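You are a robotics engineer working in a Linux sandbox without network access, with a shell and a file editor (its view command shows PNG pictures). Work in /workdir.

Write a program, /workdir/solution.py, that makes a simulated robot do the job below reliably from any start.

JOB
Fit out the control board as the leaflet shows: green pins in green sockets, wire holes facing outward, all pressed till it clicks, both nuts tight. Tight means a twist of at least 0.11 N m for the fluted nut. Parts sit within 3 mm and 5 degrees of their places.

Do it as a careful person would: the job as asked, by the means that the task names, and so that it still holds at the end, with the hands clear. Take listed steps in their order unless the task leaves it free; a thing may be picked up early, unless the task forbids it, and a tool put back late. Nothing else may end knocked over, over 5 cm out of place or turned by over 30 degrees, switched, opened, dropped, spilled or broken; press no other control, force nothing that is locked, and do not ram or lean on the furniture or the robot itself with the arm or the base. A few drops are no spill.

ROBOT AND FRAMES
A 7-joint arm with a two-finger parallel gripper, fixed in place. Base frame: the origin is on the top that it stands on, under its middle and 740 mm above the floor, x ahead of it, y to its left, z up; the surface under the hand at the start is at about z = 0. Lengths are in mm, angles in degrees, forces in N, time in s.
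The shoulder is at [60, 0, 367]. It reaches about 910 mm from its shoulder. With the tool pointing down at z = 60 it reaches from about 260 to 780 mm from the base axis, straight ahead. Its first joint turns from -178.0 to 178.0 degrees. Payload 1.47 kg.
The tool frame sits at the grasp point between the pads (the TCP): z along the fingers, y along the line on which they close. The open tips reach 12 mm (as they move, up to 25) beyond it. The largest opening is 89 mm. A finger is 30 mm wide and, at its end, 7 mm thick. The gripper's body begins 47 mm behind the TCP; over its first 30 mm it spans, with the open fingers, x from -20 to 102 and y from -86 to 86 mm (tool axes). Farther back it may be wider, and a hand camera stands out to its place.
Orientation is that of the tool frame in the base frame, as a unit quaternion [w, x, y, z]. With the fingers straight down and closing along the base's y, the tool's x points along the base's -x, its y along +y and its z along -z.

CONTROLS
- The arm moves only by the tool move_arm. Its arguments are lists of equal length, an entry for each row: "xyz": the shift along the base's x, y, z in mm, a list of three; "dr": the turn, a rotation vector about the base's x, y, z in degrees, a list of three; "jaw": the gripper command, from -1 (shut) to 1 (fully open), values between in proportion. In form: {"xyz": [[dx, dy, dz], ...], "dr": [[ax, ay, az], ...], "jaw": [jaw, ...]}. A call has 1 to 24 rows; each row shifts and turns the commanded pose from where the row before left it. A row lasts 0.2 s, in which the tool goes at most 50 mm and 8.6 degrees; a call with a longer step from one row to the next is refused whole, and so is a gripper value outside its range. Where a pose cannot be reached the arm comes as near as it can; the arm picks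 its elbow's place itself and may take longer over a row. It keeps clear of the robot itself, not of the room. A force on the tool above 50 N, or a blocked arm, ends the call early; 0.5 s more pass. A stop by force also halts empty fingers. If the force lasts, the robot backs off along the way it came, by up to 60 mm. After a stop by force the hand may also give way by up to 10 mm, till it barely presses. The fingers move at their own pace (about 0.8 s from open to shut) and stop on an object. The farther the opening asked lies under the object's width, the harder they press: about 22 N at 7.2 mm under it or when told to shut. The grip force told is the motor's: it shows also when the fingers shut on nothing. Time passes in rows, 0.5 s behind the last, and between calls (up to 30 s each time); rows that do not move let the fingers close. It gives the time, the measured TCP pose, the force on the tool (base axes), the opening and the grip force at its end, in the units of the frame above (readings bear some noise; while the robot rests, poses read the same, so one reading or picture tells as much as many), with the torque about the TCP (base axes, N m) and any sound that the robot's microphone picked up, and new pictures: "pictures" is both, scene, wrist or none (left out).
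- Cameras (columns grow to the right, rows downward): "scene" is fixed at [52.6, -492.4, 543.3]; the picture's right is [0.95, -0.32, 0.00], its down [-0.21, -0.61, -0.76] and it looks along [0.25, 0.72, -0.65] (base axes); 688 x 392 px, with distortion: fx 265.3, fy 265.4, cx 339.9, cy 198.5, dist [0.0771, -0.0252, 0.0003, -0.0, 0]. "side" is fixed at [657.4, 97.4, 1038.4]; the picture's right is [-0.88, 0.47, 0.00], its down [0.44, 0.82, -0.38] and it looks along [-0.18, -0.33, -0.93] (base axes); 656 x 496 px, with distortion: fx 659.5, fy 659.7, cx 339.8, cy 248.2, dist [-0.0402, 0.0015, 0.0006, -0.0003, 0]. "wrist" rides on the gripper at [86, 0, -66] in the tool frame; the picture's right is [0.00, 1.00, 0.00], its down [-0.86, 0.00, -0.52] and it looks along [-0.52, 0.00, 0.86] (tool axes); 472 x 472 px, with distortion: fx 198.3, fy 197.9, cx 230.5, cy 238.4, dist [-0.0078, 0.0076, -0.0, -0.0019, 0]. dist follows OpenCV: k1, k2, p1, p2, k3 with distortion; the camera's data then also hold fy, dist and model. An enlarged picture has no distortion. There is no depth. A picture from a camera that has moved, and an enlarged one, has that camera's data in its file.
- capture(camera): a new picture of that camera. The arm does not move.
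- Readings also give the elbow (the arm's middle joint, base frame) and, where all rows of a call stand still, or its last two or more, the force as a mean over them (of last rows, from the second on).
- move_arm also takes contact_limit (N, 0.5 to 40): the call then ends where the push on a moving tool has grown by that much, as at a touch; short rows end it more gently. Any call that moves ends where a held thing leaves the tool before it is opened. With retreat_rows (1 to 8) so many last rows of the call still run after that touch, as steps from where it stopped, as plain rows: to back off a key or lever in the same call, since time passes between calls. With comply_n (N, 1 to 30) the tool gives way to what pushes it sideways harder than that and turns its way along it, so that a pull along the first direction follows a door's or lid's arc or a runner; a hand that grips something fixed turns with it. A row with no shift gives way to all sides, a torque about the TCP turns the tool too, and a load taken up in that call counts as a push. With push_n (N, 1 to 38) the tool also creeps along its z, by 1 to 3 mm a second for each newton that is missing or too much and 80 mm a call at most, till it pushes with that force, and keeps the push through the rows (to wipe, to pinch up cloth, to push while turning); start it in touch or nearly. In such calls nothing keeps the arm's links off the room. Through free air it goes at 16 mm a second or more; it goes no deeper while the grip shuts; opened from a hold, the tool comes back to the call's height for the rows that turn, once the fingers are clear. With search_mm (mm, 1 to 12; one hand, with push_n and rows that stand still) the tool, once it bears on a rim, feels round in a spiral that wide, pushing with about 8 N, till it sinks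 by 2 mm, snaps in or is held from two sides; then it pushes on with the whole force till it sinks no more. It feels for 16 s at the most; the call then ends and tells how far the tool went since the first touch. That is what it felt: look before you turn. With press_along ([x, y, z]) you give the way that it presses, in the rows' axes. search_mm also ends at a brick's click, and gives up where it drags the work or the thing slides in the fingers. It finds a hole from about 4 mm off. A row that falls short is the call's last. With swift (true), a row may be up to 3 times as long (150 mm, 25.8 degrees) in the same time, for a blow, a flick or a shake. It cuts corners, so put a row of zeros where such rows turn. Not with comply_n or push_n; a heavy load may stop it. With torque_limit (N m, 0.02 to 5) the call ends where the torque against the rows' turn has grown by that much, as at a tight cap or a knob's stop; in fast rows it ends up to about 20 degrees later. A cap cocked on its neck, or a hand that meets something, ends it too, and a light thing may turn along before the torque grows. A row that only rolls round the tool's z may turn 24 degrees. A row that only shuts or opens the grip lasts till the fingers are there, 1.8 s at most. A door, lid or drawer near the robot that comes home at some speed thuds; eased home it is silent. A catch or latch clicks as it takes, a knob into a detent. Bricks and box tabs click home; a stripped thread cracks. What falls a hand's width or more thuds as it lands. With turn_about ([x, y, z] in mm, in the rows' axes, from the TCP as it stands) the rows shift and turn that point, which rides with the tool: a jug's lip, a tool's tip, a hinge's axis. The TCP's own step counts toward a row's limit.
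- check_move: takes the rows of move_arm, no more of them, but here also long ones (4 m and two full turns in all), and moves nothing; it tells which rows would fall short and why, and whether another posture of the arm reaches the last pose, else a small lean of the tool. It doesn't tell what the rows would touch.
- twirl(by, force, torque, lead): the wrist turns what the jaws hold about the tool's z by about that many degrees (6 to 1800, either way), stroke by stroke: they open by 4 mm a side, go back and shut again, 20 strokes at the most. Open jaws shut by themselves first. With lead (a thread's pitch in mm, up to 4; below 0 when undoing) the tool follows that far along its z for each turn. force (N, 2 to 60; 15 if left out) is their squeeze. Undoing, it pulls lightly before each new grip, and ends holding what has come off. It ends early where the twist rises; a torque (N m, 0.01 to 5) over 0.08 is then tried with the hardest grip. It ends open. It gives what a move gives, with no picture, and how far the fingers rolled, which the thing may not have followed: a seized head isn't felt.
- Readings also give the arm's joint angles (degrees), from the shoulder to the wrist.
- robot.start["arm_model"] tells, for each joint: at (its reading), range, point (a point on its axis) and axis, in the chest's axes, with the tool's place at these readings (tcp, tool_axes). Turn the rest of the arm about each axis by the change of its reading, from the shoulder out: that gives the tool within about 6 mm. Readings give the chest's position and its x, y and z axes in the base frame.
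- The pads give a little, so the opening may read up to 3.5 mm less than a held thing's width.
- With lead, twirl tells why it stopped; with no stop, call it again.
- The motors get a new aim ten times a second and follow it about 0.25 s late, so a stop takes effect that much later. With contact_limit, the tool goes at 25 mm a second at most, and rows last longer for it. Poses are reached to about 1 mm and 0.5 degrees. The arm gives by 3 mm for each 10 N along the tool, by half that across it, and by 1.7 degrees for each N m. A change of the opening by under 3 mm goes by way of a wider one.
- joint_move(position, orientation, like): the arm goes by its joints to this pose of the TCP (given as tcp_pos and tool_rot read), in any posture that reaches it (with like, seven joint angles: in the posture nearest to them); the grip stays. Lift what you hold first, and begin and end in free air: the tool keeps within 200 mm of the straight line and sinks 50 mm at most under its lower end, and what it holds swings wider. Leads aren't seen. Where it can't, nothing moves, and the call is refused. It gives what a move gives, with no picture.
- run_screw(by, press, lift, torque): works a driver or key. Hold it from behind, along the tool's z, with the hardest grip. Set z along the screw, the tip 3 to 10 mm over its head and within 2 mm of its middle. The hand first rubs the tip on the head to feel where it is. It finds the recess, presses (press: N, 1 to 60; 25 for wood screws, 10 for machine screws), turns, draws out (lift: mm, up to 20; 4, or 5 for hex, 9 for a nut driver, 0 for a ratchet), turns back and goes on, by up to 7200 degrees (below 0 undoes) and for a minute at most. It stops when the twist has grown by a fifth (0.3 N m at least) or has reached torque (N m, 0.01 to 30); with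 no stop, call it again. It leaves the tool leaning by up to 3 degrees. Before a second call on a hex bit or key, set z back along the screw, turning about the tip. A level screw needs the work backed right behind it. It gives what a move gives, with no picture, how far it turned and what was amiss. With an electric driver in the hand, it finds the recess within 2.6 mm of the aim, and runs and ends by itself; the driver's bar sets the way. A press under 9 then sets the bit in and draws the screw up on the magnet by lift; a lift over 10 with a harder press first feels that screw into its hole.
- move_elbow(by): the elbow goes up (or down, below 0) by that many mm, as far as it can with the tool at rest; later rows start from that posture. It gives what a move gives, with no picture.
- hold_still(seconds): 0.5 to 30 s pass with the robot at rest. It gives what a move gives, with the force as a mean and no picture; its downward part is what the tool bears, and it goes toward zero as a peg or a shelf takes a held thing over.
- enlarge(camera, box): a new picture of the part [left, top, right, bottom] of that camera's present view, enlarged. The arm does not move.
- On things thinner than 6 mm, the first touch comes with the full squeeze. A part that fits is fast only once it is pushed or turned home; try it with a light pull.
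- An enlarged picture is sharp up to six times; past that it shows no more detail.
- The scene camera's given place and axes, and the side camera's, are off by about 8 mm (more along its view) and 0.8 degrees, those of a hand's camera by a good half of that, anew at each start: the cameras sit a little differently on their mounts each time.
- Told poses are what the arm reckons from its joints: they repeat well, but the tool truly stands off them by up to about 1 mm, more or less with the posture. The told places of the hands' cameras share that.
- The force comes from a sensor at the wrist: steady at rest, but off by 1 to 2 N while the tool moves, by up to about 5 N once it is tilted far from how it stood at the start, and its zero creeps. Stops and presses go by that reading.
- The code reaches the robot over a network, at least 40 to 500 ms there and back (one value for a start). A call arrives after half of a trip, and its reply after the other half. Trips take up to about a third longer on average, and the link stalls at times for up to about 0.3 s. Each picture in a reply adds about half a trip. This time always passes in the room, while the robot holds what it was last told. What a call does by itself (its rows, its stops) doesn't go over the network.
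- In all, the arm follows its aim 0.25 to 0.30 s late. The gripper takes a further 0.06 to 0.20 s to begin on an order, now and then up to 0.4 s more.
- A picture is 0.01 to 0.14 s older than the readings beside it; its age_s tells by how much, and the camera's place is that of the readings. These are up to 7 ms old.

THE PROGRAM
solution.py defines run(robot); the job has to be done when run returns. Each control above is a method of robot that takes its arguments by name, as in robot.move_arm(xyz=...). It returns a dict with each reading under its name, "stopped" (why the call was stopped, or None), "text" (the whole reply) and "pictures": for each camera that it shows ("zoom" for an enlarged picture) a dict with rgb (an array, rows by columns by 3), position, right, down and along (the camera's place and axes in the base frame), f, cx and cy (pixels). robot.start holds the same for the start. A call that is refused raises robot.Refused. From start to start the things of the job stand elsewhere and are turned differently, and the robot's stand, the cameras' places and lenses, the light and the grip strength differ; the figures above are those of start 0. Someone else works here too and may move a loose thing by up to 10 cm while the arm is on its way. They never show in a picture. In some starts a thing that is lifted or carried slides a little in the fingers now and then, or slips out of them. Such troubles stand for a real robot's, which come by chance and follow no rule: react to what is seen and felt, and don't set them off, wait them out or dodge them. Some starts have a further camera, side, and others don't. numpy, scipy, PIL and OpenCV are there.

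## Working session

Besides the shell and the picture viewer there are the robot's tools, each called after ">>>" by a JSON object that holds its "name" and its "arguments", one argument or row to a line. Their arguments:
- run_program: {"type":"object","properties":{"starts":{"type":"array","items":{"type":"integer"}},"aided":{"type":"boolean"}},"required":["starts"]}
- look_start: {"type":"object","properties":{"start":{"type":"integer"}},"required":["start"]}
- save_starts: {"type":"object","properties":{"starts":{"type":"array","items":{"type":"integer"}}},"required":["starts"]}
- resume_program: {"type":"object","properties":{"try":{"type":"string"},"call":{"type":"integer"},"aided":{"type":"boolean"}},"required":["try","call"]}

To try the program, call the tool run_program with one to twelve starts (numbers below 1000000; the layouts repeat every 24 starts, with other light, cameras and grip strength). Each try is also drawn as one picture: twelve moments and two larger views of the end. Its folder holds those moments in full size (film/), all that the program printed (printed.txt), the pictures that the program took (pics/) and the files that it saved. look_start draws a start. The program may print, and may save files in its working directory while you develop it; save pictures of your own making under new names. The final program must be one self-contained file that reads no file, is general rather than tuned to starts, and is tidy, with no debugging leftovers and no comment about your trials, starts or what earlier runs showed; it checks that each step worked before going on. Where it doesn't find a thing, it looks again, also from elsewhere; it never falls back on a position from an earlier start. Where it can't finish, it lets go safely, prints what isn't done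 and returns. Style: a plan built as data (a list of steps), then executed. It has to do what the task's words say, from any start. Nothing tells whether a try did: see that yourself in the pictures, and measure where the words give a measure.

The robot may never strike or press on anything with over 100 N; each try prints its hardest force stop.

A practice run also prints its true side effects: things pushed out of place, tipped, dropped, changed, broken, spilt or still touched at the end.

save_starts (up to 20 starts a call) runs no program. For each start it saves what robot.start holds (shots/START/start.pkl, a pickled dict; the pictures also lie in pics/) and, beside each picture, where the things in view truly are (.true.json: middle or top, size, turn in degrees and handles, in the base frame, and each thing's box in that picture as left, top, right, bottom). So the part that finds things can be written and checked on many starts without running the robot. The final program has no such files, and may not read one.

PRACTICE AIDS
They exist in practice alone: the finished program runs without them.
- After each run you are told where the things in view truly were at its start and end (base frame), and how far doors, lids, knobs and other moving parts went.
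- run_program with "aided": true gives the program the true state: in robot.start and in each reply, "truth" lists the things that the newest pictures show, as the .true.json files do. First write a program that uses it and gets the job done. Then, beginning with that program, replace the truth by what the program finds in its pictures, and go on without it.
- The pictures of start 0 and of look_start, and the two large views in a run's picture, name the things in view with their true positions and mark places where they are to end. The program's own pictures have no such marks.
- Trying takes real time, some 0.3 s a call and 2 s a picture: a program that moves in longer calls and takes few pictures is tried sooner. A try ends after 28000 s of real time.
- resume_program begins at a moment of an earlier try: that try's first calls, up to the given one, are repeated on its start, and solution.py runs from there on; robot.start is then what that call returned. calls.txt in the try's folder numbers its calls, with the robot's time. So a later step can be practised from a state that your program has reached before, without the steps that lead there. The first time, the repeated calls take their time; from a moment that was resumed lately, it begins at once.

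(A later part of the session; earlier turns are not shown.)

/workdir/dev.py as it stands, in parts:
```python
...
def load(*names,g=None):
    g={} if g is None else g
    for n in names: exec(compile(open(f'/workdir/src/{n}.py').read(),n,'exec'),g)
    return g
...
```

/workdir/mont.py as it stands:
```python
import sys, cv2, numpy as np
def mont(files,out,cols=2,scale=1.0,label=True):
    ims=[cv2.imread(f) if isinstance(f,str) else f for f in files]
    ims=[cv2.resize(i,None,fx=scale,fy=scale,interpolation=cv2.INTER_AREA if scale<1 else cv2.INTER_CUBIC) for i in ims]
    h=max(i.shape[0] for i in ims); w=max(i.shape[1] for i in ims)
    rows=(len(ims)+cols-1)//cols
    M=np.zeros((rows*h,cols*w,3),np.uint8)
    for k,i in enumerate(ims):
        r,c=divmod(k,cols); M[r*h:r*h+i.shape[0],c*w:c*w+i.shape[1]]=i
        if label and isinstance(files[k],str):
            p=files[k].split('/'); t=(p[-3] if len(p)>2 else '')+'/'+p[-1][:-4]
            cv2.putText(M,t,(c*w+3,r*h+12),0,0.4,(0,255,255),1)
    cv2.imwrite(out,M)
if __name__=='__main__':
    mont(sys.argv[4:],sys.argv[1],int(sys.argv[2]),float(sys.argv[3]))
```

>>> {"name": "run_program", "arguments": {
  "starts": [108,109,110,111,112,113,114,115,116,117,118,119]
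}}

```text
start 108: the program ran to its end; ended at 1765 s after 1048 calls; force stops 0; side effects: none; picture: runs/037_start108/film.png
truly, at the start (base frame, mm): control board middle [495.0, 62.0, 31.0], turned -133.0 degrees; tall spacer middle [580.0, 172.0, 16.0], turned -49.0 degrees; tall spacer middle [652.0, 114.0, 16.0], turned 20.0 degrees; fan bracket middle [420.0, -79.0, 7.0], turned -49.0 degrees; axis driver middle [572.0, -42.0, 11.0], turned 174.0 degrees; axis driver middle [441.0, 196.0, 11.0], turned -164.0 degrees; axis driver middle [645.0, 299.0, 11.0], turned -144.0 degrees; extruder driver middle [597.0, 215.0, 11.0], turned -125.0 degrees; extruder driver middle [475.0, 324.0, 11.0], turned 171.0 degrees; radio module middle [773.0, 286.0, 7.0], turned 157.0 degrees; terminal block middle [498.0, 235.0, 12.0], turned 108.0 degrees; terminal block middle [388.0, -149.0, 12.0], turned 163.0 degrees; terminal block middle [386.0, 266.0, 12.0], turned -5.0 degrees; flat fuse middle [366.0, 136.0, 3.0], turned 55.0 degrees; flat fuse middle [223.0, -136.0, 3.0], turned -151.0 degrees; fluted nut middle [329.0, -129.0, 6.0], turned -38.0 degrees
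truly, at the end (base frame, mm): control board middle [493.0, 62.0, 31.0], turned -133.0 degrees; tall spacer middle [540.0, 127.0, 32.0], turned -25.0 degrees; tall spacer middle [432.0, 10.0, 32.0], turned -26.0 degrees; fan bracket middle [487.0, 69.0, 54.0], turned 48.0 degrees; axis driver middle [522.0, 109.0, 29.0], turned -133.0 degrees; axis driver middle [504.0, 89.0, 29.0], turned -133.0 degrees; axis driver middle [486.0, 69.0, 29.0], turned -132.0 degrees; extruder driver middle [449.0, 29.0, 29.0], turned -132.0 degrees; extruder driver middle [468.0, 49.0, 29.0], turned -132.0 degrees; radio module middle [401.0, 51.0, 25.0], turned -132.0 degrees; terminal block middle [498.0, 158.0, 28.0], turned -132.0 degrees; terminal block middle [478.0, 136.0, 28.0], turned -132.0 degrees; terminal block middle [458.0, 114.0, 28.0], turned -132.0 degrees; flat fuse middle [438.0, 91.0, 28.0], turned 47.0 degrees; flat fuse middle [422.0, 74.0, 28.0], turned 47.0 degrees; fluted nut middle [540.0, 128.0, 61.0], turned -51.0 degrees
driver in Y: the arm did not get there: the held thing left the tool; the commanded pose is now the measured one
fuse in 10A: the arm did not get there: the held thing left the tool; the commanded pose is now the measured one
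The board is fitted out.

start 109: the program ran to its end; ended at 2406 s after 1246 calls; force stops 0; side effects: none; picture: runs/037_start109/film.png
truly, at the start (base frame, mm): control board middle [449.0, -310.0, 31.0], turned 175.0 degrees; tall spacer middle [701.0, -193.0, 16.0], turned 162.0 degrees; tall spacer middle [600.0, -368.0, 16.0], turned -7.0 degrees; fan bracket middle [295.0, -361.0, 7.0], turned -90.0 degrees; axis driver middle [611.0, -216.0, 11.0], turned -131.0 degrees; axis driver middle [737.0, -279.0, 11.0], turned 33.0 degrees; axis driver middle [399.0, -166.0, 11.0], turned 118.0 degrees; extruder driver middle [596.0, -79.0, 11.0], turned -124.0 degrees; extruder driver middle [636.0, -396.0, 11.0], turned -99.0 degrees; radio module middle [747.0, -376.0, 7.0], turned 39.0 degrees; terminal block middle [273.0, -163.0, 12.0], turned -38.0 degrees; terminal block middle [241.0, -357.0, 12.0], turned -72.0 degrees; terminal block middle [314.0, -79.0, 12.0], turned -136.0 degrees; flat fuse middle [150.0, -122.0, 3.0], turned -81.0 degrees; flat fuse middle [367.0, -121.0, 3.0], turned -161.0 degrees; fluted nut middle [214.0, -311.0, 6.0], turned 0.0 degrees
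truly, at the end (base frame, mm): control board middle [449.0, -310.0, 31.0], turned 175.0 degrees; tall spacer middle [370.0, -293.0, 32.0], turned 162.0 degrees; tall spacer middle [529.0, -307.0, 32.0], turned 15.0 degrees; fan bracket middle [449.0, -299.0, 54.0], turned -5.0 degrees; axis driver middle [503.0, -304.0, 29.0], turned 175.0 degrees; axis driver middle [449.0, -300.0, 29.0], turned 175.0 degrees; axis driver middle [476.0, -302.0, 29.0], turned 175.0 degrees; extruder driver middle [423.0, -297.0, 29.0], turned 175.0 degrees; extruder driver middle [396.0, -295.0, 29.0], turned 175.0 degrees; radio module middle [384.0, -243.0, 25.0], turned 175.0 degrees; terminal block middle [498.0, -253.0, 28.0], turned 175.0 degrees; terminal block middle [528.0, -255.0, 28.0], turned 175.0 degrees; terminal block middle [468.0, -250.0, 28.0], turned 175.0 degrees; flat fuse middle [438.0, -248.0, 28.0], turned -6.0 degrees; flat fuse middle [414.0, -245.0, 28.0], turned 175.0 degrees; fluted nut middle [370.0, -293.0, 61.0], turned -10.0 degrees
fuse in 10A: the arm did not get there: the held thing left the tool; the commanded pose is now the measured one
first nut: the arm did not get there: the held thing left the tool; the commanded pose is now the measured one
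first nut: the fluted nut could not be gripped where it lay
first nut: the fluted nut could not be gripped where it lay
The board is fitted out.

start 110: the program ran to its end; ended at 1501 s after 883 calls; force stops 0; side effects: none; picture: runs/037_start110/film.png
truly, at the start (base frame, mm): control board middle [454.0, -288.0, 31.0], turned -173.0 degrees; tall spacer middle [528.0, -142.0, 16.0], turned -34.0 degrees; tall spacer middle [636.0, -144.0, 16.0], turned 64.0 degrees; fan bracket middle [297.0, -306.0, 7.0], turned -89.0 degrees; axis driver middle [741.0, -390.0, 11.0], turned -59.0 degrees; axis driver middle [730.0, -192.0, 11.0], turned 49.0 degrees; axis driver middle [739.0, -109.0, 11.0], turned 155.0 degrees; extruder driver middle [637.0, -270.0, 11.0], turned 135.0 degrees; extruder driver middle [670.0, -201.0, 11.0], turned 19.0 degrees; radio module middle [632.0, -315.0, 7.0], turned 39.0 degrees; terminal block middle [214.0, -252.0, 12.0], turned -102.0 degrees; terminal block middle [441.0, -120.0, 12.0], turned 131.0 degrees; terminal block middle [375.0, -136.0, 12.0], turned -133.0 degrees; flat fuse middle [215.0, -75.0, 3.0], turned -16.0 degrees; flat fuse middle [361.0, -62.0, 3.0], turned 132.0 degrees; fluted nut middle [443.0, 16.0, 6.0], turned -151.0 degrees
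truly, at the end (base frame, mm): control board middle [454.0, -288.0, 31.0], turned -173.0 degrees; tall spacer middle [532.0, -269.0, 32.0], turned -21.0 degrees; tall spacer middle [373.0, -288.0, 32.0], turned -4.0 degrees; fan bracket middle [453.0, -278.0, 54.0], turned 7.0 degrees; axis driver middle [452.0, -278.0, 29.0], turned -173.0 degrees; axis driver middle [479.0, -275.0, 29.0], turned -174.0 degrees; axis driver middle [506.0, -272.0, 29.0], turned -174.0 degrees; extruder driver middle [426.0, -282.0, 29.0], turned -173.0 degrees; extruder driver middle [399.0, -285.0, 29.0], turned -173.0 degrees; radio module middle [377.0, -236.0, 25.0], turned -173.0 degrees; terminal block middle [490.0, -223.0, 28.0], turned -174.0 degrees; terminal block middle [520.0, -219.0, 28.0], turned -174.0 degrees; terminal block middle [460.0, -226.0, 28.0], turned -173.0 degrees; flat fuse middle [431.0, -230.0, 28.0], turned 7.0 degrees; flat fuse middle [407.0, -233.0, 28.0], turned 7.0 degrees; fluted nut middle [532.0, -269.0, 61.0], turned 165.0 degrees
The board is fitted out.

start 111: the program ran to its end; ended at 1709 s after 979 calls; force stops 0; side effects: none; picture: runs/037_start111/film.png
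truly, at the start (base frame, mm): control board middle [313.0, 400.0, 31.0], turned -90.0 degrees; tall spacer middle [438.0, 374.0, 16.0], turned -47.0 degrees; tall spacer middle [219.0, 639.0, 16.0], turned 0.0 degrees; fan bracket middle [365.0, 251.0, 7.0], turned -1.0 degrees; axis driver middle [352.0, 754.0, 11.0], turned -48.0 degrees; axis driver middle [430.0, 742.0, 11.0], turned 82.0 degrees; axis driver middle [270.0, 667.0, 11.0], turned -61.0 degrees; extruder driver middle [129.0, 374.0, 11.0], turned -43.0 degrees; extruder driver middle [446.0, 573.0, 11.0], turned 5.0 degrees; radio module middle [181.0, 503.0, 7.0], turned -62.0 degrees; terminal block middle [82.0, 375.0, 12.0], turned 152.0 degrees; terminal block middle [230.0, 607.0, 12.0], turned 119.0 degrees; terminal block middle [272.0, 198.0, 12.0], turned -107.0 degrees; flat fuse middle [154.0, 312.0, 3.0], turned 84.0 degrees; flat fuse middle [374.0, 121.0, 3.0], turned -80.0 degrees; fluted nut middle [308.0, 85.0, 6.0], turned -104.0 degrees
truly, at the end (base frame, mm): control board middle [313.0, 400.0, 31.0], turned -90.0 degrees; tall spacer middle [302.0, 480.0, 32.0], turned 23.0 degrees; tall spacer middle [303.0, 320.0, 32.0], turned 9.0 degrees; fan bracket middle [303.0, 400.0, 54.0], turned 90.0 degrees; axis driver middle [303.0, 427.0, 29.0], turned -90.0 degrees; axis driver middle [303.0, 400.0, 29.0], turned -89.0 degrees; axis driver middle [303.0, 454.0, 29.0], turned -89.0 degrees; extruder driver middle [303.0, 373.0, 29.0], turned -90.0 degrees; extruder driver middle [303.0, 346.0, 29.0], turned -90.0 degrees; radio module middle [252.0, 329.0, 25.0], turned -90.0 degrees; terminal block middle [251.0, 473.0, 28.0], turned -90.0 degrees; terminal block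 middle [252.0, 443.0, 28.0], turned -90.0 degrees; terminal block middle [252.0, 413.0, 28.0], turned -90.0 degrees; flat fuse middle [252.0, 383.0, 28.0], turned 90.0 degrees; flat fuse middle [252.0, 359.0, 28.0], turned 90.0 degrees; fluted nut middle [303.0, 320.0, 61.0], turned -81.0 degrees
The board is fitted out.

start 112: the program ran to its end; ended at 1750 s after 1026 calls; force stops 0; side effects: none; picture: runs/037_start112/film.png
truly, at the start (base frame, mm): control board middle [410.0, -301.0, 31.0], turned 179.0 degrees; tall spacer middle [675.0, -356.0, 16.0], turned -24.0 degrees; tall spacer middle [567.0, -348.0, 16.0], turned 102.0 degrees; fan bracket middle [436.0, -66.0, 7.0], turned 165.0 degrees; axis driver middle [689.0, -428.0, 11.0], turned 78.0 degrees; axis driver middle [739.0, -180.0, 11.0], turned 132.0 degrees; axis driver middle [571.0, -275.0, 11.0], turned 21.0 degrees; extruder driver middle [575.0, -83.0, 11.0], turned -84.0 degrees; extruder driver middle [694.0, -293.0, 11.0], turned 56.0 degrees; radio module middle [531.0, -179.0, 7.0], turned -76.0 degrees; terminal block middle [242.0, -298.0, 12.0], turned 51.0 degrees; terminal block middle [116.0, -290.0, 12.0], turned -33.0 degrees; terminal block middle [274.0, -387.0, 12.0], turned -64.0 degrees; flat fuse middle [245.0, -145.0, 3.0], turned -25.0 degrees; flat fuse middle [144.0, -384.0, 3.0], turned 161.0 degrees; fluted nut middle [128.0, -154.0, 6.0], turned -111.0 degrees
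truly, at the end (base frame, mm): control board middle [410.0, -300.0, 31.0], turned 179.0 degrees; tall spacer middle [330.0, -289.0, 32.0], turned -82.0 degrees; tall spacer middle [490.0, -291.0, 32.0], turned 135.0 degrees; fan bracket middle [410.0, -290.0, 54.0], turned 180.0 degrees; axis driver middle [410.0, -290.0, 29.0], turned 180.0 degrees; axis driver middle [437.0, -291.0, 29.0], turned 180.0 degrees; axis driver middle [464.0, -291.0, 29.0], turned 179.0 degrees; extruder driver middle [383.0, -290.0, 29.0], turned 179.0 degrees; extruder driver middle [356.0, -290.0, 29.0], turned 179.0 degrees; radio module middle [340.0, -239.0, 25.0], turned 179.0 degrees; terminal block middle [484.0, -240.0, 28.0], turned 179.0 degrees; terminal block middle [454.0, -240.0, 28.0], turned 179.0 degrees; terminal block middle [424.0, -240.0, 28.0], turned 179.0 degrees; flat fuse middle [394.0, -239.0, 28.0], turned -1.0 degrees; flat fuse middle [370.0, -239.0, 28.0], turned 0.0 degrees; fluted nut middle [330.0, -289.0, 61.0], turned 69.0 degrees
driver in E1: the arm did not get there: the held thing left the tool; the commanded pose is now the measured one
The board is fitted out.

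start 113: the program ran to its end; ended at 1724 s after 919 calls; force stops 0; side effects: none; picture: runs/037_start113/film.png
truly, at the start (base frame, mm): control board middle [447.0, -297.0, 31.0], turned -180.0 degrees; tall spacer middle [739.0, -188.0, 16.0], turned -47.0 degrees; tall spacer middle [525.0, -93.0, 16.0], turned 26.0 degrees; fan bracket middle [288.0, -278.0, 7.0], turned -94.0 degrees; axis driver middle [393.0, -109.0, 11.0], turned 165.0 degrees; axis driver middle [581.0, -27.0, 11.0], turned 78.0 degrees; axis driver middle [616.0, -236.0, 11.0], turned 142.0 degrees; extruder driver middle [573.0, -175.0, 11.0], turned 122.0 degrees; extruder driver middle [601.0, -118.0, 11.0], turned -133.0 degrees; radio module middle [708.0, -278.0, 7.0], turned 79.0 degrees; terminal block middle [427.0, -55.0, 12.0], turned -156.0 degrees; terminal block middle [156.0, -248.0, 12.0], turned -149.0 degrees; terminal block middle [271.0, -33.0, 12.0], turned 89.0 degrees; flat fuse middle [197.0, -252.0, 3.0], turned -108.0 degrees; flat fuse middle [123.0, -311.0, 3.0], turned -45.0 degrees; fluted nut middle [161.0, -40.0, 6.0], turned -87.0 degrees
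truly, at the end (base frame, mm): control board middle [445.0, -296.0, 31.0], turned -179.0 degrees; tall spacer middle [365.0, -288.0, 32.0], turned -17.0 degrees; tall spacer middle [526.0, -285.0, 32.0], turned 35.0 degrees; fan bracket middle [446.0, -286.0, 54.0], turned 1.0 degrees; axis driver middle [445.0, -286.0, 29.0], turned -179.0 degrees; axis driver middle [499.0, -285.0, 29.0], turned -179.0 degrees; axis driver middle [472.0, -286.0, 29.0], turned -179.0 degrees; extruder driver middle [418.0, -287.0, 29.0], turned -179.0 degrees; extruder driver middle [391.0, -287.0, 29.0], turned -179.0 degrees; radio module middle [374.0, -237.0, 25.0], turned -179.0 degrees; terminal block middle [518.0, -234.0, 28.0], turned -179.0 degrees; terminal block middle [488.0, -235.0, 28.0], turned -179.0 degrees; terminal block middle [458.0, -235.0, 28.0], turned -179.0 degrees; flat fuse middle [428.0, -236.0, 28.0], turned 1.0 degrees; flat fuse middle [404.0, -236.0, 28.0], turned 1.0 degrees; fluted nut middle [365.0, -288.0, 61.0], turned -108.0 degrees
The board is fitted out.

start 114: the program ran to its end; ended at 2596 s after 1393 calls; force stops 0; side effects: none; picture: runs/037_start114/film.png
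truly, at the start (base frame, mm): control board middle [386.0, -317.0, 31.0], turned 178.0 degrees; tall spacer middle [663.0, -118.0, 16.0], turned -42.0 degrees; tall spacer middle [575.0, -173.0, 16.0], turned -99.0 degrees; fan bracket middle [237.0, -343.0, 7.0], turned -88.0 degrees; axis driver middle [739.0, -296.0, 11.0], turned 138.0 degrees; axis driver middle [620.0, -284.0, 11.0], turned 164.0 degrees; axis driver middle [580.0, -384.0, 11.0], turned 171.0 degrees; extruder driver middle [319.0, -171.0, 11.0], turned 59.0 degrees; extruder driver middle [532.0, -400.0, 11.0], turned -74.0 degrees; radio module middle [621.0, -351.0, 7.0], turned -166.0 degrees; terminal block middle [266.0, -23.0, 12.0], turned -171.0 degrees; terminal block middle [327.0, -85.0, 12.0], turned -133.0 degrees; terminal block middle [381.0, -168.0, 12.0], turned 103.0 degrees; flat fuse middle [186.0, -184.0, 10.0], turned 163.0 degrees; flat fuse middle [156.0, -273.0, 3.0], turned -108.0 degrees; fluted nut middle [433.0, -137.0, 6.0], turned 116.0 degrees
truly, at the end (base frame, mm): control board middle [385.0, -317.0, 31.0], turned 178.0 degrees; tall spacer middle [663.0, -118.0, 16.0], turned -42.0 degrees; tall spacer middle [575.0, -173.0, 16.0], turned -99.0 degrees; fan bracket middle [237.0, -343.0, 7.0], turned -88.0 degrees; axis driver middle [386.0, -307.0, 29.0], turned 178.0 degrees; axis driver middle [440.0, -309.0, 29.0], turned 178.0 degrees; axis driver middle [413.0, -308.0, 29.0], turned 178.0 degrees; extruder driver middle [332.0, -305.0, 29.0], turned 178.0 degrees; extruder driver middle [359.0, -306.0, 29.0], turned 178.0 degrees; radio module middle [621.0, -351.0, 7.0], turned -166.0 degrees; terminal block middle [431.0, -258.0, 28.0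], turned 179.0 degrees; terminal block middle [461.0, -259.0, 28.0], turned 178.0 degrees; terminal block middle [401.0, -257.0, 28.0], turned 178.0 degrees; flat fuse middle [181.0, -163.0, 10.0], turned 172.0 degrees; flat fuse middle [156.0, -273.0, 3.0], turned -108.0 degrees; fluted nut middle [433.0, -137.0, 6.0], turned 116.0 degrees
fuse in 15A: the blue fuse could not be gripped where it lay
fuse in 15A: the fingers did not close on the blue fuse as planned
fuse in 15A: the blue fuse is not where it was expected
fuse in 15A: the hand was stopped: stopped in row 18: the force on the tool changed by as much as was asked; the commanded pose now lies on the row's line, as far along as the tool got
fuse in 15A: the blue fuse could not be gripped where it lay
fuse in 15A: the blue fuse is not where it was expected
fuse in 15A: the blue fuse is not where it was expected
fuse in 15A: the blue fuse is not where it was expected
fuse in 15A: the blue fuse is not where it was expected
fuse in 15A: the blue fuse is not where it was expected
fuse in 15A: the hand was stopped: stopped in row 5: the force on the tool changed by as much as was asked; the commanded pose now lies on the row's line, as far along as the tool got
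fuse in 15A: the blue fuse is not where it was expected
fuse in 15A: the fingers were stopped short of the part
fuse in 15A: the hand was stopped: stopped in row 6: the force on the tool changed by as much as was asked; the commanded pose now lies on the row's line, as far along as the tool got
fuse in 15A: the blue fuse is not where it was expected
fuse in 15A: the blue fuse is not where it was expected
Stopped: fuse in 15A did not work in 40 tries.
Not done: fuse in 15A, fuse in 10A, radio module, first spacer, second spacer, fan bracket, first nut, second nut, fan

start 115: the program ran to its end; ended at 4092 s after 2478 calls; force stops 0; side effects: none; picture: runs/037_start115/film.png
truly, at the start (base frame, mm): control board middle [465.0, -314.0, 31.0], turned -180.0 degrees; tall spacer middle [351.0, -433.0, 16.0], turned 152.0 degrees; tall spacer middle [796.0, -324.0, 16.0], turned 124.0 degrees; fan bracket middle [293.0, -347.0, 7.0], turned -96.0 degrees; axis driver middle [696.0, -302.0, 11.0], turned -20.0 degrees; axis driver middle [468.0, -154.0, 11.0], turned 112.0 degrees; axis driver middle [756.0, -238.0, 11.0], turned 158.0 degrees; extruder driver middle [597.0, -212.0, 11.0], turned 164.0 degrees; extruder driver middle [393.0, -435.0, 11.0], turned -176.0 degrees; radio module middle [572.0, -149.0, 7.0], turned -102.0 degrees; terminal block middle [125.0, -298.0, 12.0], turned -167.0 degrees; terminal block middle [233.0, -21.0, 12.0], turned 16.0 degrees; terminal block middle [387.0, -191.0, 12.0], turned 138.0 degrees; flat fuse middle [380.0, -132.0, 3.0], turned 10.0 degrees; flat fuse middle [192.0, -327.0, 3.0], turned 174.0 degrees; fluted nut middle [332.0, -86.0, 6.0], turned 19.0 degrees
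truly, at the end (base frame, mm): control board middle [465.0, -314.0, 31.0], turned -180.0 degrees; tall spacer middle [545.0, -303.0, 32.0], turned -111.0 degrees; tall spacer middle [679.0, -617.0, 7.0], turned -127.0 degrees; fan bracket middle [293.0, -347.0, 7.0], turned -96.0 degrees; axis driver middle [465.0, -304.0, 29.0], turned -180.0 degrees; axis driver middle [519.0, -303.0, 29.0], turned -179.0 degrees; axis driver middle [492.0, -303.0, 29.0], turned -180.0 degrees; extruder driver middle [411.0, -304.0, 29.0], turned -180.0 degrees; extruder driver middle [438.0, -304.0, 29.0], turned -180.0 degrees; radio module middle [395.0, -253.0, 25.0], turned -179.0 degrees; terminal block middle [539.0, -252.0, 28.0], turned -179.0 degrees; terminal block middle [509.0, -252.0, 28.0], turned -179.0 degrees; terminal block middle [479.0, -253.0, 28.0], turned -180.0 degrees; flat fuse middle [449.0, -253.0, 27.0], turned 0.0 degrees; flat fuse middle [425.0, -253.0, 28.0], turned 1.0 degrees; fluted nut middle [332.0, -86.0, 6.0], turned 19.0 degrees
driver in Z: the part found no way in
driver in Z: a fitted part has come loose
driver in Y: the axis driver is not where it was expected
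driver in Z: the arm did not get there: the held thing left the tool; the commanded pose is now the measured one
radio module: the fingers did not close on the radio module as planned
second spacer: the spacer did not come up with the hand
second spacer: the spacer is not where it was expected
second spacer: the spacer is not where it was expected
second spacer: the spacer is not where it was expected
second spacer: the spacer is not where it was expected
second spacer: the spacer is not where it was expected
second spacer: the spacer is not where it was expected
second spacer: the spacer is not where it was expected
second spacer: the spacer is not where it was expected
second spacer: the spacer is not where it was expected
second spacer: the spacer is not where it was expected
second spacer: the spacer is not where it was expected
second spacer: the spacer is not where it was expected
second spacer: the spacer is not where it was expected
second spacer: the spacer is not where it was expected
second spacer: the spacer is not where it was expected
second spacer: the spacer is not where it was expected
second spacer: the spacer is not where it was expected
second spacer: the spacer is not where it was expected
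second spacer: the spacer is not where it was expected
Stopped: second spacer did not work in 40 tries.
Not done: second spacer, fan bracket, first nut, second nut, fan

start 116: the program ran to its end; ended at 1615 s after 925 calls; force stops 0; side effects: none; picture: runs/037_start116/film.png
truly, at the start (base frame, mm): control board middle [395.0, -260.0, 31.0], turned 177.0 degrees; tall spacer middle [456.0, -130.0, 16.0], turned 75.0 degrees; tall spacer middle [563.0, -266.0, 16.0], turned -58.0 degrees; fan bracket middle [243.0, -290.0, 7.0], turned -88.0 degrees; axis driver middle [519.0, -136.0, 11.0], turned -168.0 degrees; axis driver middle [574.0, -338.0, 11.0], turned 77.0 degrees; axis driver middle [529.0, -32.0, 11.0], turned 108.0 degrees; extruder driver middle [519.0, -381.0, 11.0], turned -74.0 degrees; extruder driver middle [308.0, -71.0, 11.0], turned 78.0 degrees; radio module middle [575.0, -142.0, 7.0], turned 36.0 degrees; terminal block middle [419.0, -128.0, 12.0], turned 73.0 degrees; terminal block middle [442.0, -47.0, 12.0], turned 126.0 degrees; terminal block middle [365.0, -141.0, 12.0], turned -170.0 degrees; flat fuse middle [183.0, -214.0, 3.0], turned 168.0 degrees; flat fuse middle [265.0, -103.0, 3.0], turned 48.0 degrees; fluted nut middle [224.0, -84.0, 6.0], turned 87.0 degrees
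truly, at the end (base frame, mm): control board middle [394.0, -259.0, 31.0], turned 177.0 degrees; tall spacer middle [315.0, -246.0, 32.0], turned 103.0 degrees; tall spacer middle [475.0, -253.0, 32.0], turned -33.0 degrees; fan bracket middle [395.0, -249.0, 54.0], turned -2.0 degrees; axis driver middle [448.0, -252.0, 29.0], turned 178.0 degrees; axis driver middle [394.0, -249.0, 29.0], turned 177.0 degrees; axis driver middle [421.0, -250.0, 29.0], turned 178.0 degrees; extruder driver middle [368.0, -248.0, 29.0], turned 177.0 degrees; extruder driver middle [341.0, -247.0, 29.0], turned 177.0 degrees; radio module middle [327.0, -195.0, 25.0], turned 177.0 degrees; terminal block middle [441.0, -200.0, 28.0], turned 177.0 degrees; terminal block middle [471.0, -202.0, 28.0], turned 177.0 degrees; terminal block middle [411.0, -199.0, 28.0], turned 177.0 degrees; flat fuse middle [381.0, -198.0, 28.0], turned -3.0 degrees; flat fuse middle [357.0, -197.0, 28.0], turned -2.0 degrees; fluted nut middle [315.0, -246.0, 61.0], turned 23.0 degrees
driver in X: the axis driver is not where it was expected
The board is fitted out.

start 117: the program ran to its end; ended at 2013 s after 1287 calls; force stops 0; side effects: none; picture: runs/037_start117/film.png
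truly, at the start (base frame, mm): control board middle [517.0, 107.0, 31.0], turned -130.0 degrees; tall spacer middle [563.0, 318.0, 16.0], turned -33.0 degrees; tall spacer middle [535.0, 392.0, 16.0], turned -47.0 degrees; fan bracket middle [410.0, -7.0, 7.0], turned -47.0 degrees; axis driver middle [828.0, 246.0, 11.0], turned -172.0 degrees; axis driver middle [360.0, 182.0, 11.0], turned 3.0 degrees; axis driver middle [720.0, 313.0, 11.0], turned -132.0 degrees; extruder driver middle [287.0, 145.0, 11.0], turned 62.0 degrees; extruder driver middle [628.0, 386.0, 11.0], turned -88.0 degrees; radio module middle [661.0, 181.0, 7.0], turned 9.0 degrees; terminal block middle [358.0, 314.0, 12.0], turned -47.0 degrees; terminal block middle [287.0, 208.0, 12.0], turned 142.0 degrees; terminal block middle [234.0, 191.0, 12.0], turned 1.0 degrees; flat fuse middle [221.0, 122.0, 3.0], turned 106.0 degrees; flat fuse middle [356.0, -57.0, 3.0], turned -134.0 degrees; fluted nut middle [295.0, -55.0, 6.0], turned -176.0 degrees
truly, at the end (base frame, mm): control board middle [516.0, 107.0, 31.0], turned -130.0 degrees; tall spacer middle [559.0, 175.0, 32.0], turned -12.0 degrees; tall spacer middle [458.0, 52.0, 32.0], turned -29.0 degrees; fan bracket middle [508.0, 114.0, 54.0], turned 51.0 degrees; axis driver middle [508.0, 113.0, 29.0], turned -130.0 degrees; axis driver middle [543.0, 155.0, 29.0], turned -130.0 degrees; axis driver middle [525.0, 134.0, 29.0], turned -130.0 degrees; extruder driver middle [474.0, 72.0, 29.0], turned -130.0 degrees; extruder driver middle [491.0, 93.0, 29.0], turned -130.0 degrees; radio module middle [424.0, 92.0, 25.0], turned -129.0 degrees; terminal block middle [516.0, 203.0, 28.0], turned -130.0 degrees; terminal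 block middle [497.0, 180.0, 28.0], turned -130.0 degrees; terminal block middle [478.0, 157.0, 28.0], turned -130.0 degrees; flat fuse middle [459.0, 133.0, 28.0], turned 50.0 degrees; flat fuse middle [444.0, 115.0, 28.0], turned 51.0 degrees; fluted nut middle [457.0, 52.0, 61.0], turned -165.0 degrees
driver in Y: the part found no way in
driver in Y: a fitted part has come loose
driver in X: the axis driver is not where it was expected
driver in Y: the part found no way in
driver in Y: a fitted part has come loose
driver in X: the axis driver is not where it was expected
The board is fitted out.

start 118: the program ran to its end; ended at 2031 s after 1065 calls; force stops 0; side effects: none; picture: runs/037_start118/film.png
truly, at the start (base frame, mm): control board middle [445.0, -317.0, 31.0], turned -179.0 degrees; tall spacer middle [748.0, -185.0, 16.0], turned -177.0 degrees; tall spacer middle [572.0, -397.0, 16.0], turned 95.0 degrees; fan bracket middle [217.0, -361.0, 7.0], turned 2.0 degrees; axis driver middle [682.0, -351.0, 11.0], turned 11.0 degrees; axis driver middle [615.0, -158.0, 11.0], turned -15.0 degrees; axis driver middle [639.0, -402.0, 11.0], turned -18.0 degrees; extruder driver middle [681.0, -76.0, 11.0], turned -11.0 degrees; extruder driver middle [591.0, -344.0, 11.0], turned -178.0 degrees; radio module middle [779.0, -289.0, 7.0], turned 31.0 degrees; terminal block middle [578.0, -211.0, 12.0], turned 50.0 degrees; terminal block middle [176.0, -271.0, 12.0], turned 112.0 degrees; terminal block middle [265.0, -263.0, 12.0], turned 52.0 degrees; flat fuse middle [383.0, -150.0, 3.0], turned -25.0 degrees; flat fuse middle [475.0, -181.0, 3.0], turned 70.0 degrees; fluted nut middle [221.0, -275.0, 6.0], turned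 147.0 degrees
truly, at the end (base frame, mm): control board middle [444.0, -316.0, 31.0], turned -179.0 degrees; tall spacer middle [364.0, -307.0, 32.0], turned 100.0 degrees; tall spacer middle [523.0, -304.0, 32.0], turned 133.0 degrees; fan bracket middle [444.0, -306.0, 54.0], turned 1.0 degrees; axis driver middle [444.0, -306.0, 29.0], turned -178.0 degrees; axis driver middle [498.0, -305.0, 29.0], turned -179.0 degrees; axis driver middle [471.0, -306.0, 29.0], turned -179.0 degrees; extruder driver middle [417.0, -307.0, 29.0], turned -178.0 degrees; extruder driver middle [390.0, -307.0, 29.0], turned -178.0 degrees; radio module middle [373.0, -257.0, 25.0], turned -179.0 degrees; terminal block middle [516.0, -254.0, 28.0], turned -179.0 degrees; terminal block middle [486.0, -254.0, 28.0], turned -179.0 degrees; terminal block middle [456.0, -255.0, 28.0], turned -179.0 degrees; flat fuse middle [427.0, -256.0, 28.0], turned 1.0 degrees; flat fuse middle [403.0, -256.0, 28.0], turned 1.0 degrees; fluted nut middle [524.0, -304.0, 61.0], turned 132.0 degrees
fuse in 10A: the arm did not get there: stopped in row 1: the held thing left the tool; the commanded pose is now the measured one
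second nut: the arm did not get there: stopped in row 1: the held thing left the tool; the commanded pose is now the measured one
The board is fitted out.

start 119: the program ran to its end; ended at 1587 s after 991 calls; force stops 0; side effects: none; picture: runs/037_start119/film.png
truly, at the start (base frame, mm): control board middle [499.0, 51.0, 31.0], turned -135.0 degrees; tall spacer middle [545.0, 250.0, 16.0], turned 165.0 degrees; tall spacer middle [671.0, 179.0, 16.0], turned -158.0 degrees; fan bracket middle [410.0, -78.0, 7.0], turned -47.0 degrees; axis driver middle [529.0, -89.0, 11.0], turned -46.0 degrees; axis driver middle [655.0, 94.0, 11.0], turned -54.0 degrees; axis driver middle [588.0, 210.0, 11.0], turned 150.0 degrees; extruder driver middle [532.0, 209.0, 11.0], turned 6.0 degrees; extruder driver middle [761.0, 315.0, 11.0], turned -16.0 degrees; radio module middle [426.0, 252.0, 7.0], turned -97.0 degrees; terminal block middle [229.0, 101.0, 12.0], turned 57.0 degrees; terminal block middle [346.0, -114.0, 12.0], turned 44.0 degrees; terminal block middle [302.0, 118.0, 12.0], turned 44.0 degrees; flat fuse middle [275.0, -93.0, 3.0], turned 29.0 degrees; flat fuse middle [276.0, -187.0, 3.0], turned -117.0 degrees; fluted nut middle [243.0, -154.0, 6.0], turned -146.0 degrees
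truly, at the end (base frame, mm): control board middle [498.0, 51.0, 31.0], turned -135.0 degrees; tall spacer middle [547.0, 115.0, 32.0], turned -170.0 degrees; tall spacer middle [435.0, 1.0, 32.0], turned 136.0 degrees; fan bracket middle [491.0, 58.0, 54.0], turned 46.0 degrees; axis driver middle [529.0, 97.0, 29.0], turned -135.0 degrees; axis driver middle [491.0, 58.0, 29.0], turned -134.0 degrees; axis driver middle [510.0, 77.0, 29.0], turned -134.0 degrees; extruder driver middle [472.0, 39.0, 29.0], turned -135.0 degrees; extruder driver middle [453.0, 20.0, 29.0], turned -134.0 degrees; radio module middle [406.0, 44.0, 25.0], turned -135.0 degrees; terminal block middle [485.0, 125.0, 28.0], turned -135.0 degrees; terminal block middle [506.0, 147.0, 28.0], turned -134.0 degrees; terminal block middle [464.0, 104.0, 28.0], turned -134.0 degrees; flat fuse middle [444.0, 82.0, 28.0], turned 46.0 degrees; flat fuse middle [427.0, 65.0, 28.0], turned 45.0 degrees; fluted nut middle [435.0, 1.0, 61.0], turned -98.0 degrees
fuse in 15A: the arm did not get there: stopped in row 1: the held thing left the tool; the commanded pose is now the measured one
second nut: the hand was stopped: stopped in row 6: the force on the tool changed by as much as was asked; the commanded pose now lies on the row's line, as far along as the tool got
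The board is fitted out.
```

```bash
cd /workdir && python3 - <<'EOF'
import glob,re,json,numpy as np,cv2
from mont import mont
run='037_start114'
calls=[l.split() for l in open(f'runs/{run}/calls.txt')]
z=sorted(glob.glob(f'runs/{run}/pics/*_zoom.png'),key=lambda f:int(re.findall(r'(\d+)_zoom',f)[0]))
en=[c for c in calls if c[-1]=='enlarge']
print(open(z[5][:-3]+'json').read())
out=[]
for f,c in zip(z,en):
    j=json.load(open(f[:-3]+'json'))
    p=np.array(j['position']);a=np.array(j['along'])
    ray=a+np.array(j['right'])*(236-j['cx'])/j['f']+np.array(j['down'])*(236-j['cy'])/j['f']
    hit=p+ray*(8-p[2])/ray[2]
    if np.linalg.norm(hit[:2]-[185,-175])<45: out.append(f); print(c[0],c[1],f[-13:],hit.round(0),p.round(0),round(j['f']))
mont(out[:48],'m.jpg',8,0.48)
EOF
```

```text
{"position": [523.2, -37.8, 453.7], "right": [-0.0855, -0.9963, 0.0011], "down": [-0.9681, 0.0828, -0.2366], "along": [0.2357, -0.0213, -0.9716], "f": 199.5, "cx": 229.0, "cy": 238.2, "age_s": 0.046}
75 84.0 /089_zoom.png [ 173. -188.    8.] [ 323. -372.  411.] 200
172 199.5 /200_zoom.png [ 196. -186.    8.] [ 301. -388.  411.] 1185
442 721.2 /494_zoom.png [ 184. -185.    8.] [ 181. -187.  216.] 1187
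454 747.8 /510_zoom.png [ 193. -182.    8.] [ 277. -208.  327.] 470
458 753.7 /514_zoom.png [ 194. -187.    8.] [ 272. -306.  106.] 1187
461 761.8 /518_zoom.png [ 186. -180.    8.] [ 192. -303.  106.] 1189
465 772.9 /522_zoom.png [ 183. -181.    8.] [ 199. -133.  214.] 1186
467 777.3 /524_zoom.png [ 183. -182.    8.] [ 206. -124.  154.] 1186
484 810.7 /542_zoom.png [ 189. -185.    8.] [ 142. -290.  168.] 1185
494 832.2 /556_zoom.png [ 193. -182.    8.] [ 277. -210.  327.] 471
498 838.3 /560_zoom.png [ 188. -185.    8.] [ 265. -305.  106.] 1186
501 846.5 /563_zoom.png [ 179. -179.    8.] [ 185. -302.  106.] 1187
507 862.7 /570_zoom.png [ 176. -181.    8.] [ 213. -145.  209.] 1187
511 896.8 /574_zoom.png [ 179. -189.    8.] [ 176. -189.  216.] 1186
523 947.1 /588_zoom.png [ 177. -185.    8.] [ 175. -182.  216.] 1185
542 984.6 /608_zoom.png [ 187. -180.    8.] [ 270. -209.  327.] 471
546 990.5 /612_zoom.png [ 191. -159.    8.] [ 276. -271.  106.] 1186
549 999.7 /616_zoom.png [ 189. -157.    8.] [ 356. -274.  106.] 1182
553 1009.7 /620_zoom.png [ 174. -150.    8.] [275. -71. 151.] 1186
565 1036.9 /636_zoom.png [ 181. -146.    8.] [ 261. -110.  326.] 469
569 1043.0 /640_zoom.png [ 191. -160.    8.] [ 275. -274.  106.] 1187
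572 1051.3 /644_zoom.png [ 188. -156.    8.] [ 355. -276.  106.] 1182
576 1061.8 /648_zoom.png [ 175. -156.    8.] [ 221. -145.  209.] 1186
580 1070.0 /652_zoom.png [ 178. -161.    8.] [ 180. -158.  212.] 1186
582 1074.4 /654_zoom.png [ 180. -160.    8.] [ 159. -156.  155.] 1186
601 1124.8 /686_zoom.png [ 186. -151.    8.] [ 266. -113.  328.] 472
605 1131.5 /690_zoom.png [ 191. -160.    8.] [ 276. -273.  105.] 1185
730 1375.7 /819_zoom.png [ 190. -158.    8.] [ 275. -271.  105.] 1186
733 1383.9 /822_zoom.png [ 188. -157.    8.] [ 355. -273.  105.] 1182
737 1393.6 /826_zoom.png [ 180. -158.    8.] [ 236. -235.  191.] 1186
749 1420.9 /842_zoom.png [ 181. -147.    8.] [ 261. -110.  327.] 470
753 1427.2 /846_zoom.png [ 191. -160.    8.] [ 275. -274.  106.] 1185
756 1435.1 /849_zoom.png [ 189. -157.    8.] [ 355. -276.  106.] 1182
760 1446.7 /854_zoom.png [ 174. -156.    8.] [ 266. -170.  191.] 1185
764 1458.3 /858_zoom.png [ 187. -155.    8.] [ 329. -183.  126.] 1185
777 1481.0 /874_zoom.png [ 182. -151.    8.] [ 262. -114.  328.] 472
781 1487.2 /878_zoom.png [ 190. -160.    8.] [ 276. -273.  106.] 1187
910 1728.5 1010_zoom.png [ 190. -158.    8.] [ 274. -271.  105.] 1185
913 1736.6 1013_zoom.png [ 188. -156.    8.] [ 354. -274.  105.] 1182
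917 1747.3 1017_zoom.png [ 174. -156.    8.] [ 222. -162.  209.] 1185
921 1755.5 1021_zoom.png [ 177. -161.    8.] [ 185. -158.  212.] 1185
923 1759.7 1023_zoom.png [ 179. -160.    8.] [ 164. -151.  155.] 1187
942 1809.2 1055_zoom.png [ 186. -151.    8.] [ 265. -113.  328.] 471
948 1818.8 1062_zoom.png [ 190. -160.    8.] [ 275. -274.  106.] 1186
951 1826.7 1065_zoom.png [ 188. -156.    8.] [ 355. -277.  106.] 1184
955 1837.9 1069_zoom.png [ 174. -156.    8.] [ 267. -170.  192.] 1186
959 1846.8 1073_zoom.png [ 179. -161.    8.] [ 218. -136.  208.] 1185
963 1862.0 1077_zoom.png [ 177. -155.    8.] [ 181. -154.  212.] 1187
965 1866.6 1079_zoom.png [ 178. -155.    8.] [ 181. -132.  156.] 1186
976 1888.6 1091_zoom.png [ 188. -154.    8.] [ 330. -159.  125.] 1185
995 1936.6 1122_zoom.png [ 185. -152.    8.] [ 266. -115.  327.] 471
999 1943.3 1126_zoom.png [ 190. -160.    8.] [ 275. -273.  106.] 1185
1120 2165.1 1249_zoom.png [ 190. -159.    8.] [ 274. -271.  106.] 1185
1123 2173.2 1252_zoom.png [ 188. -157.    8.] [ 354. -273.  106.] 1182
1127 2184.0 1256_zoom.png [ 174. -157.    8.] [ 222. -163.  209.] 1187
1131 2193.4 1260_zoom.png [ 177. -160.    8.] [ 184. -157.  212.] 1186
1133 2197.7 1262_zoom.png [ 179. -159.    8.] [ 166. -150.  156.] 1186
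1147 2228.5 1277_zoom.png [ 183. -161.    8.] [ 222. -136.  208.] 1185
1149 2232.9 1279_zoom.png [ 181. -161.    8.] [ 192. -150.  158.] 1185
1160 2257.2 1290_zoom.png [ 190. -154.    8.] [ 330. -158.  125.] 1186
1179 2306.1 1321_zoom.png [ 186. -151.    8.] [ 267. -114.  327.] 472
1183 2312.9 1325_zoom.png [ 190. -165.    8.] [ 272. -280.  106.] 1185
1186 2321.5 1329_zoom.png [ 187. -162.    8.] [ 352. -284.  106.] 1182
1190 2332.2 1333_zoom.png [ 174. -162.    8.] [ 222. -160.  209.] 1185
1194 2341.2 1337_zoom.png [ 177. -165.    8.] [ 183. -163.  212.] 1185
1196 2345.7 1339_zoom.png [ 177. -165.    8.] [ 165. -160.  156.] 1186
1215 2396.3 1370_zoom.png [ 184. -156.    8.] [ 266. -119.  326.] 470
1219 2403.1 1374_zoom.png [ 189. -165.    8.] [ 271. -281.  106.] 1186
```

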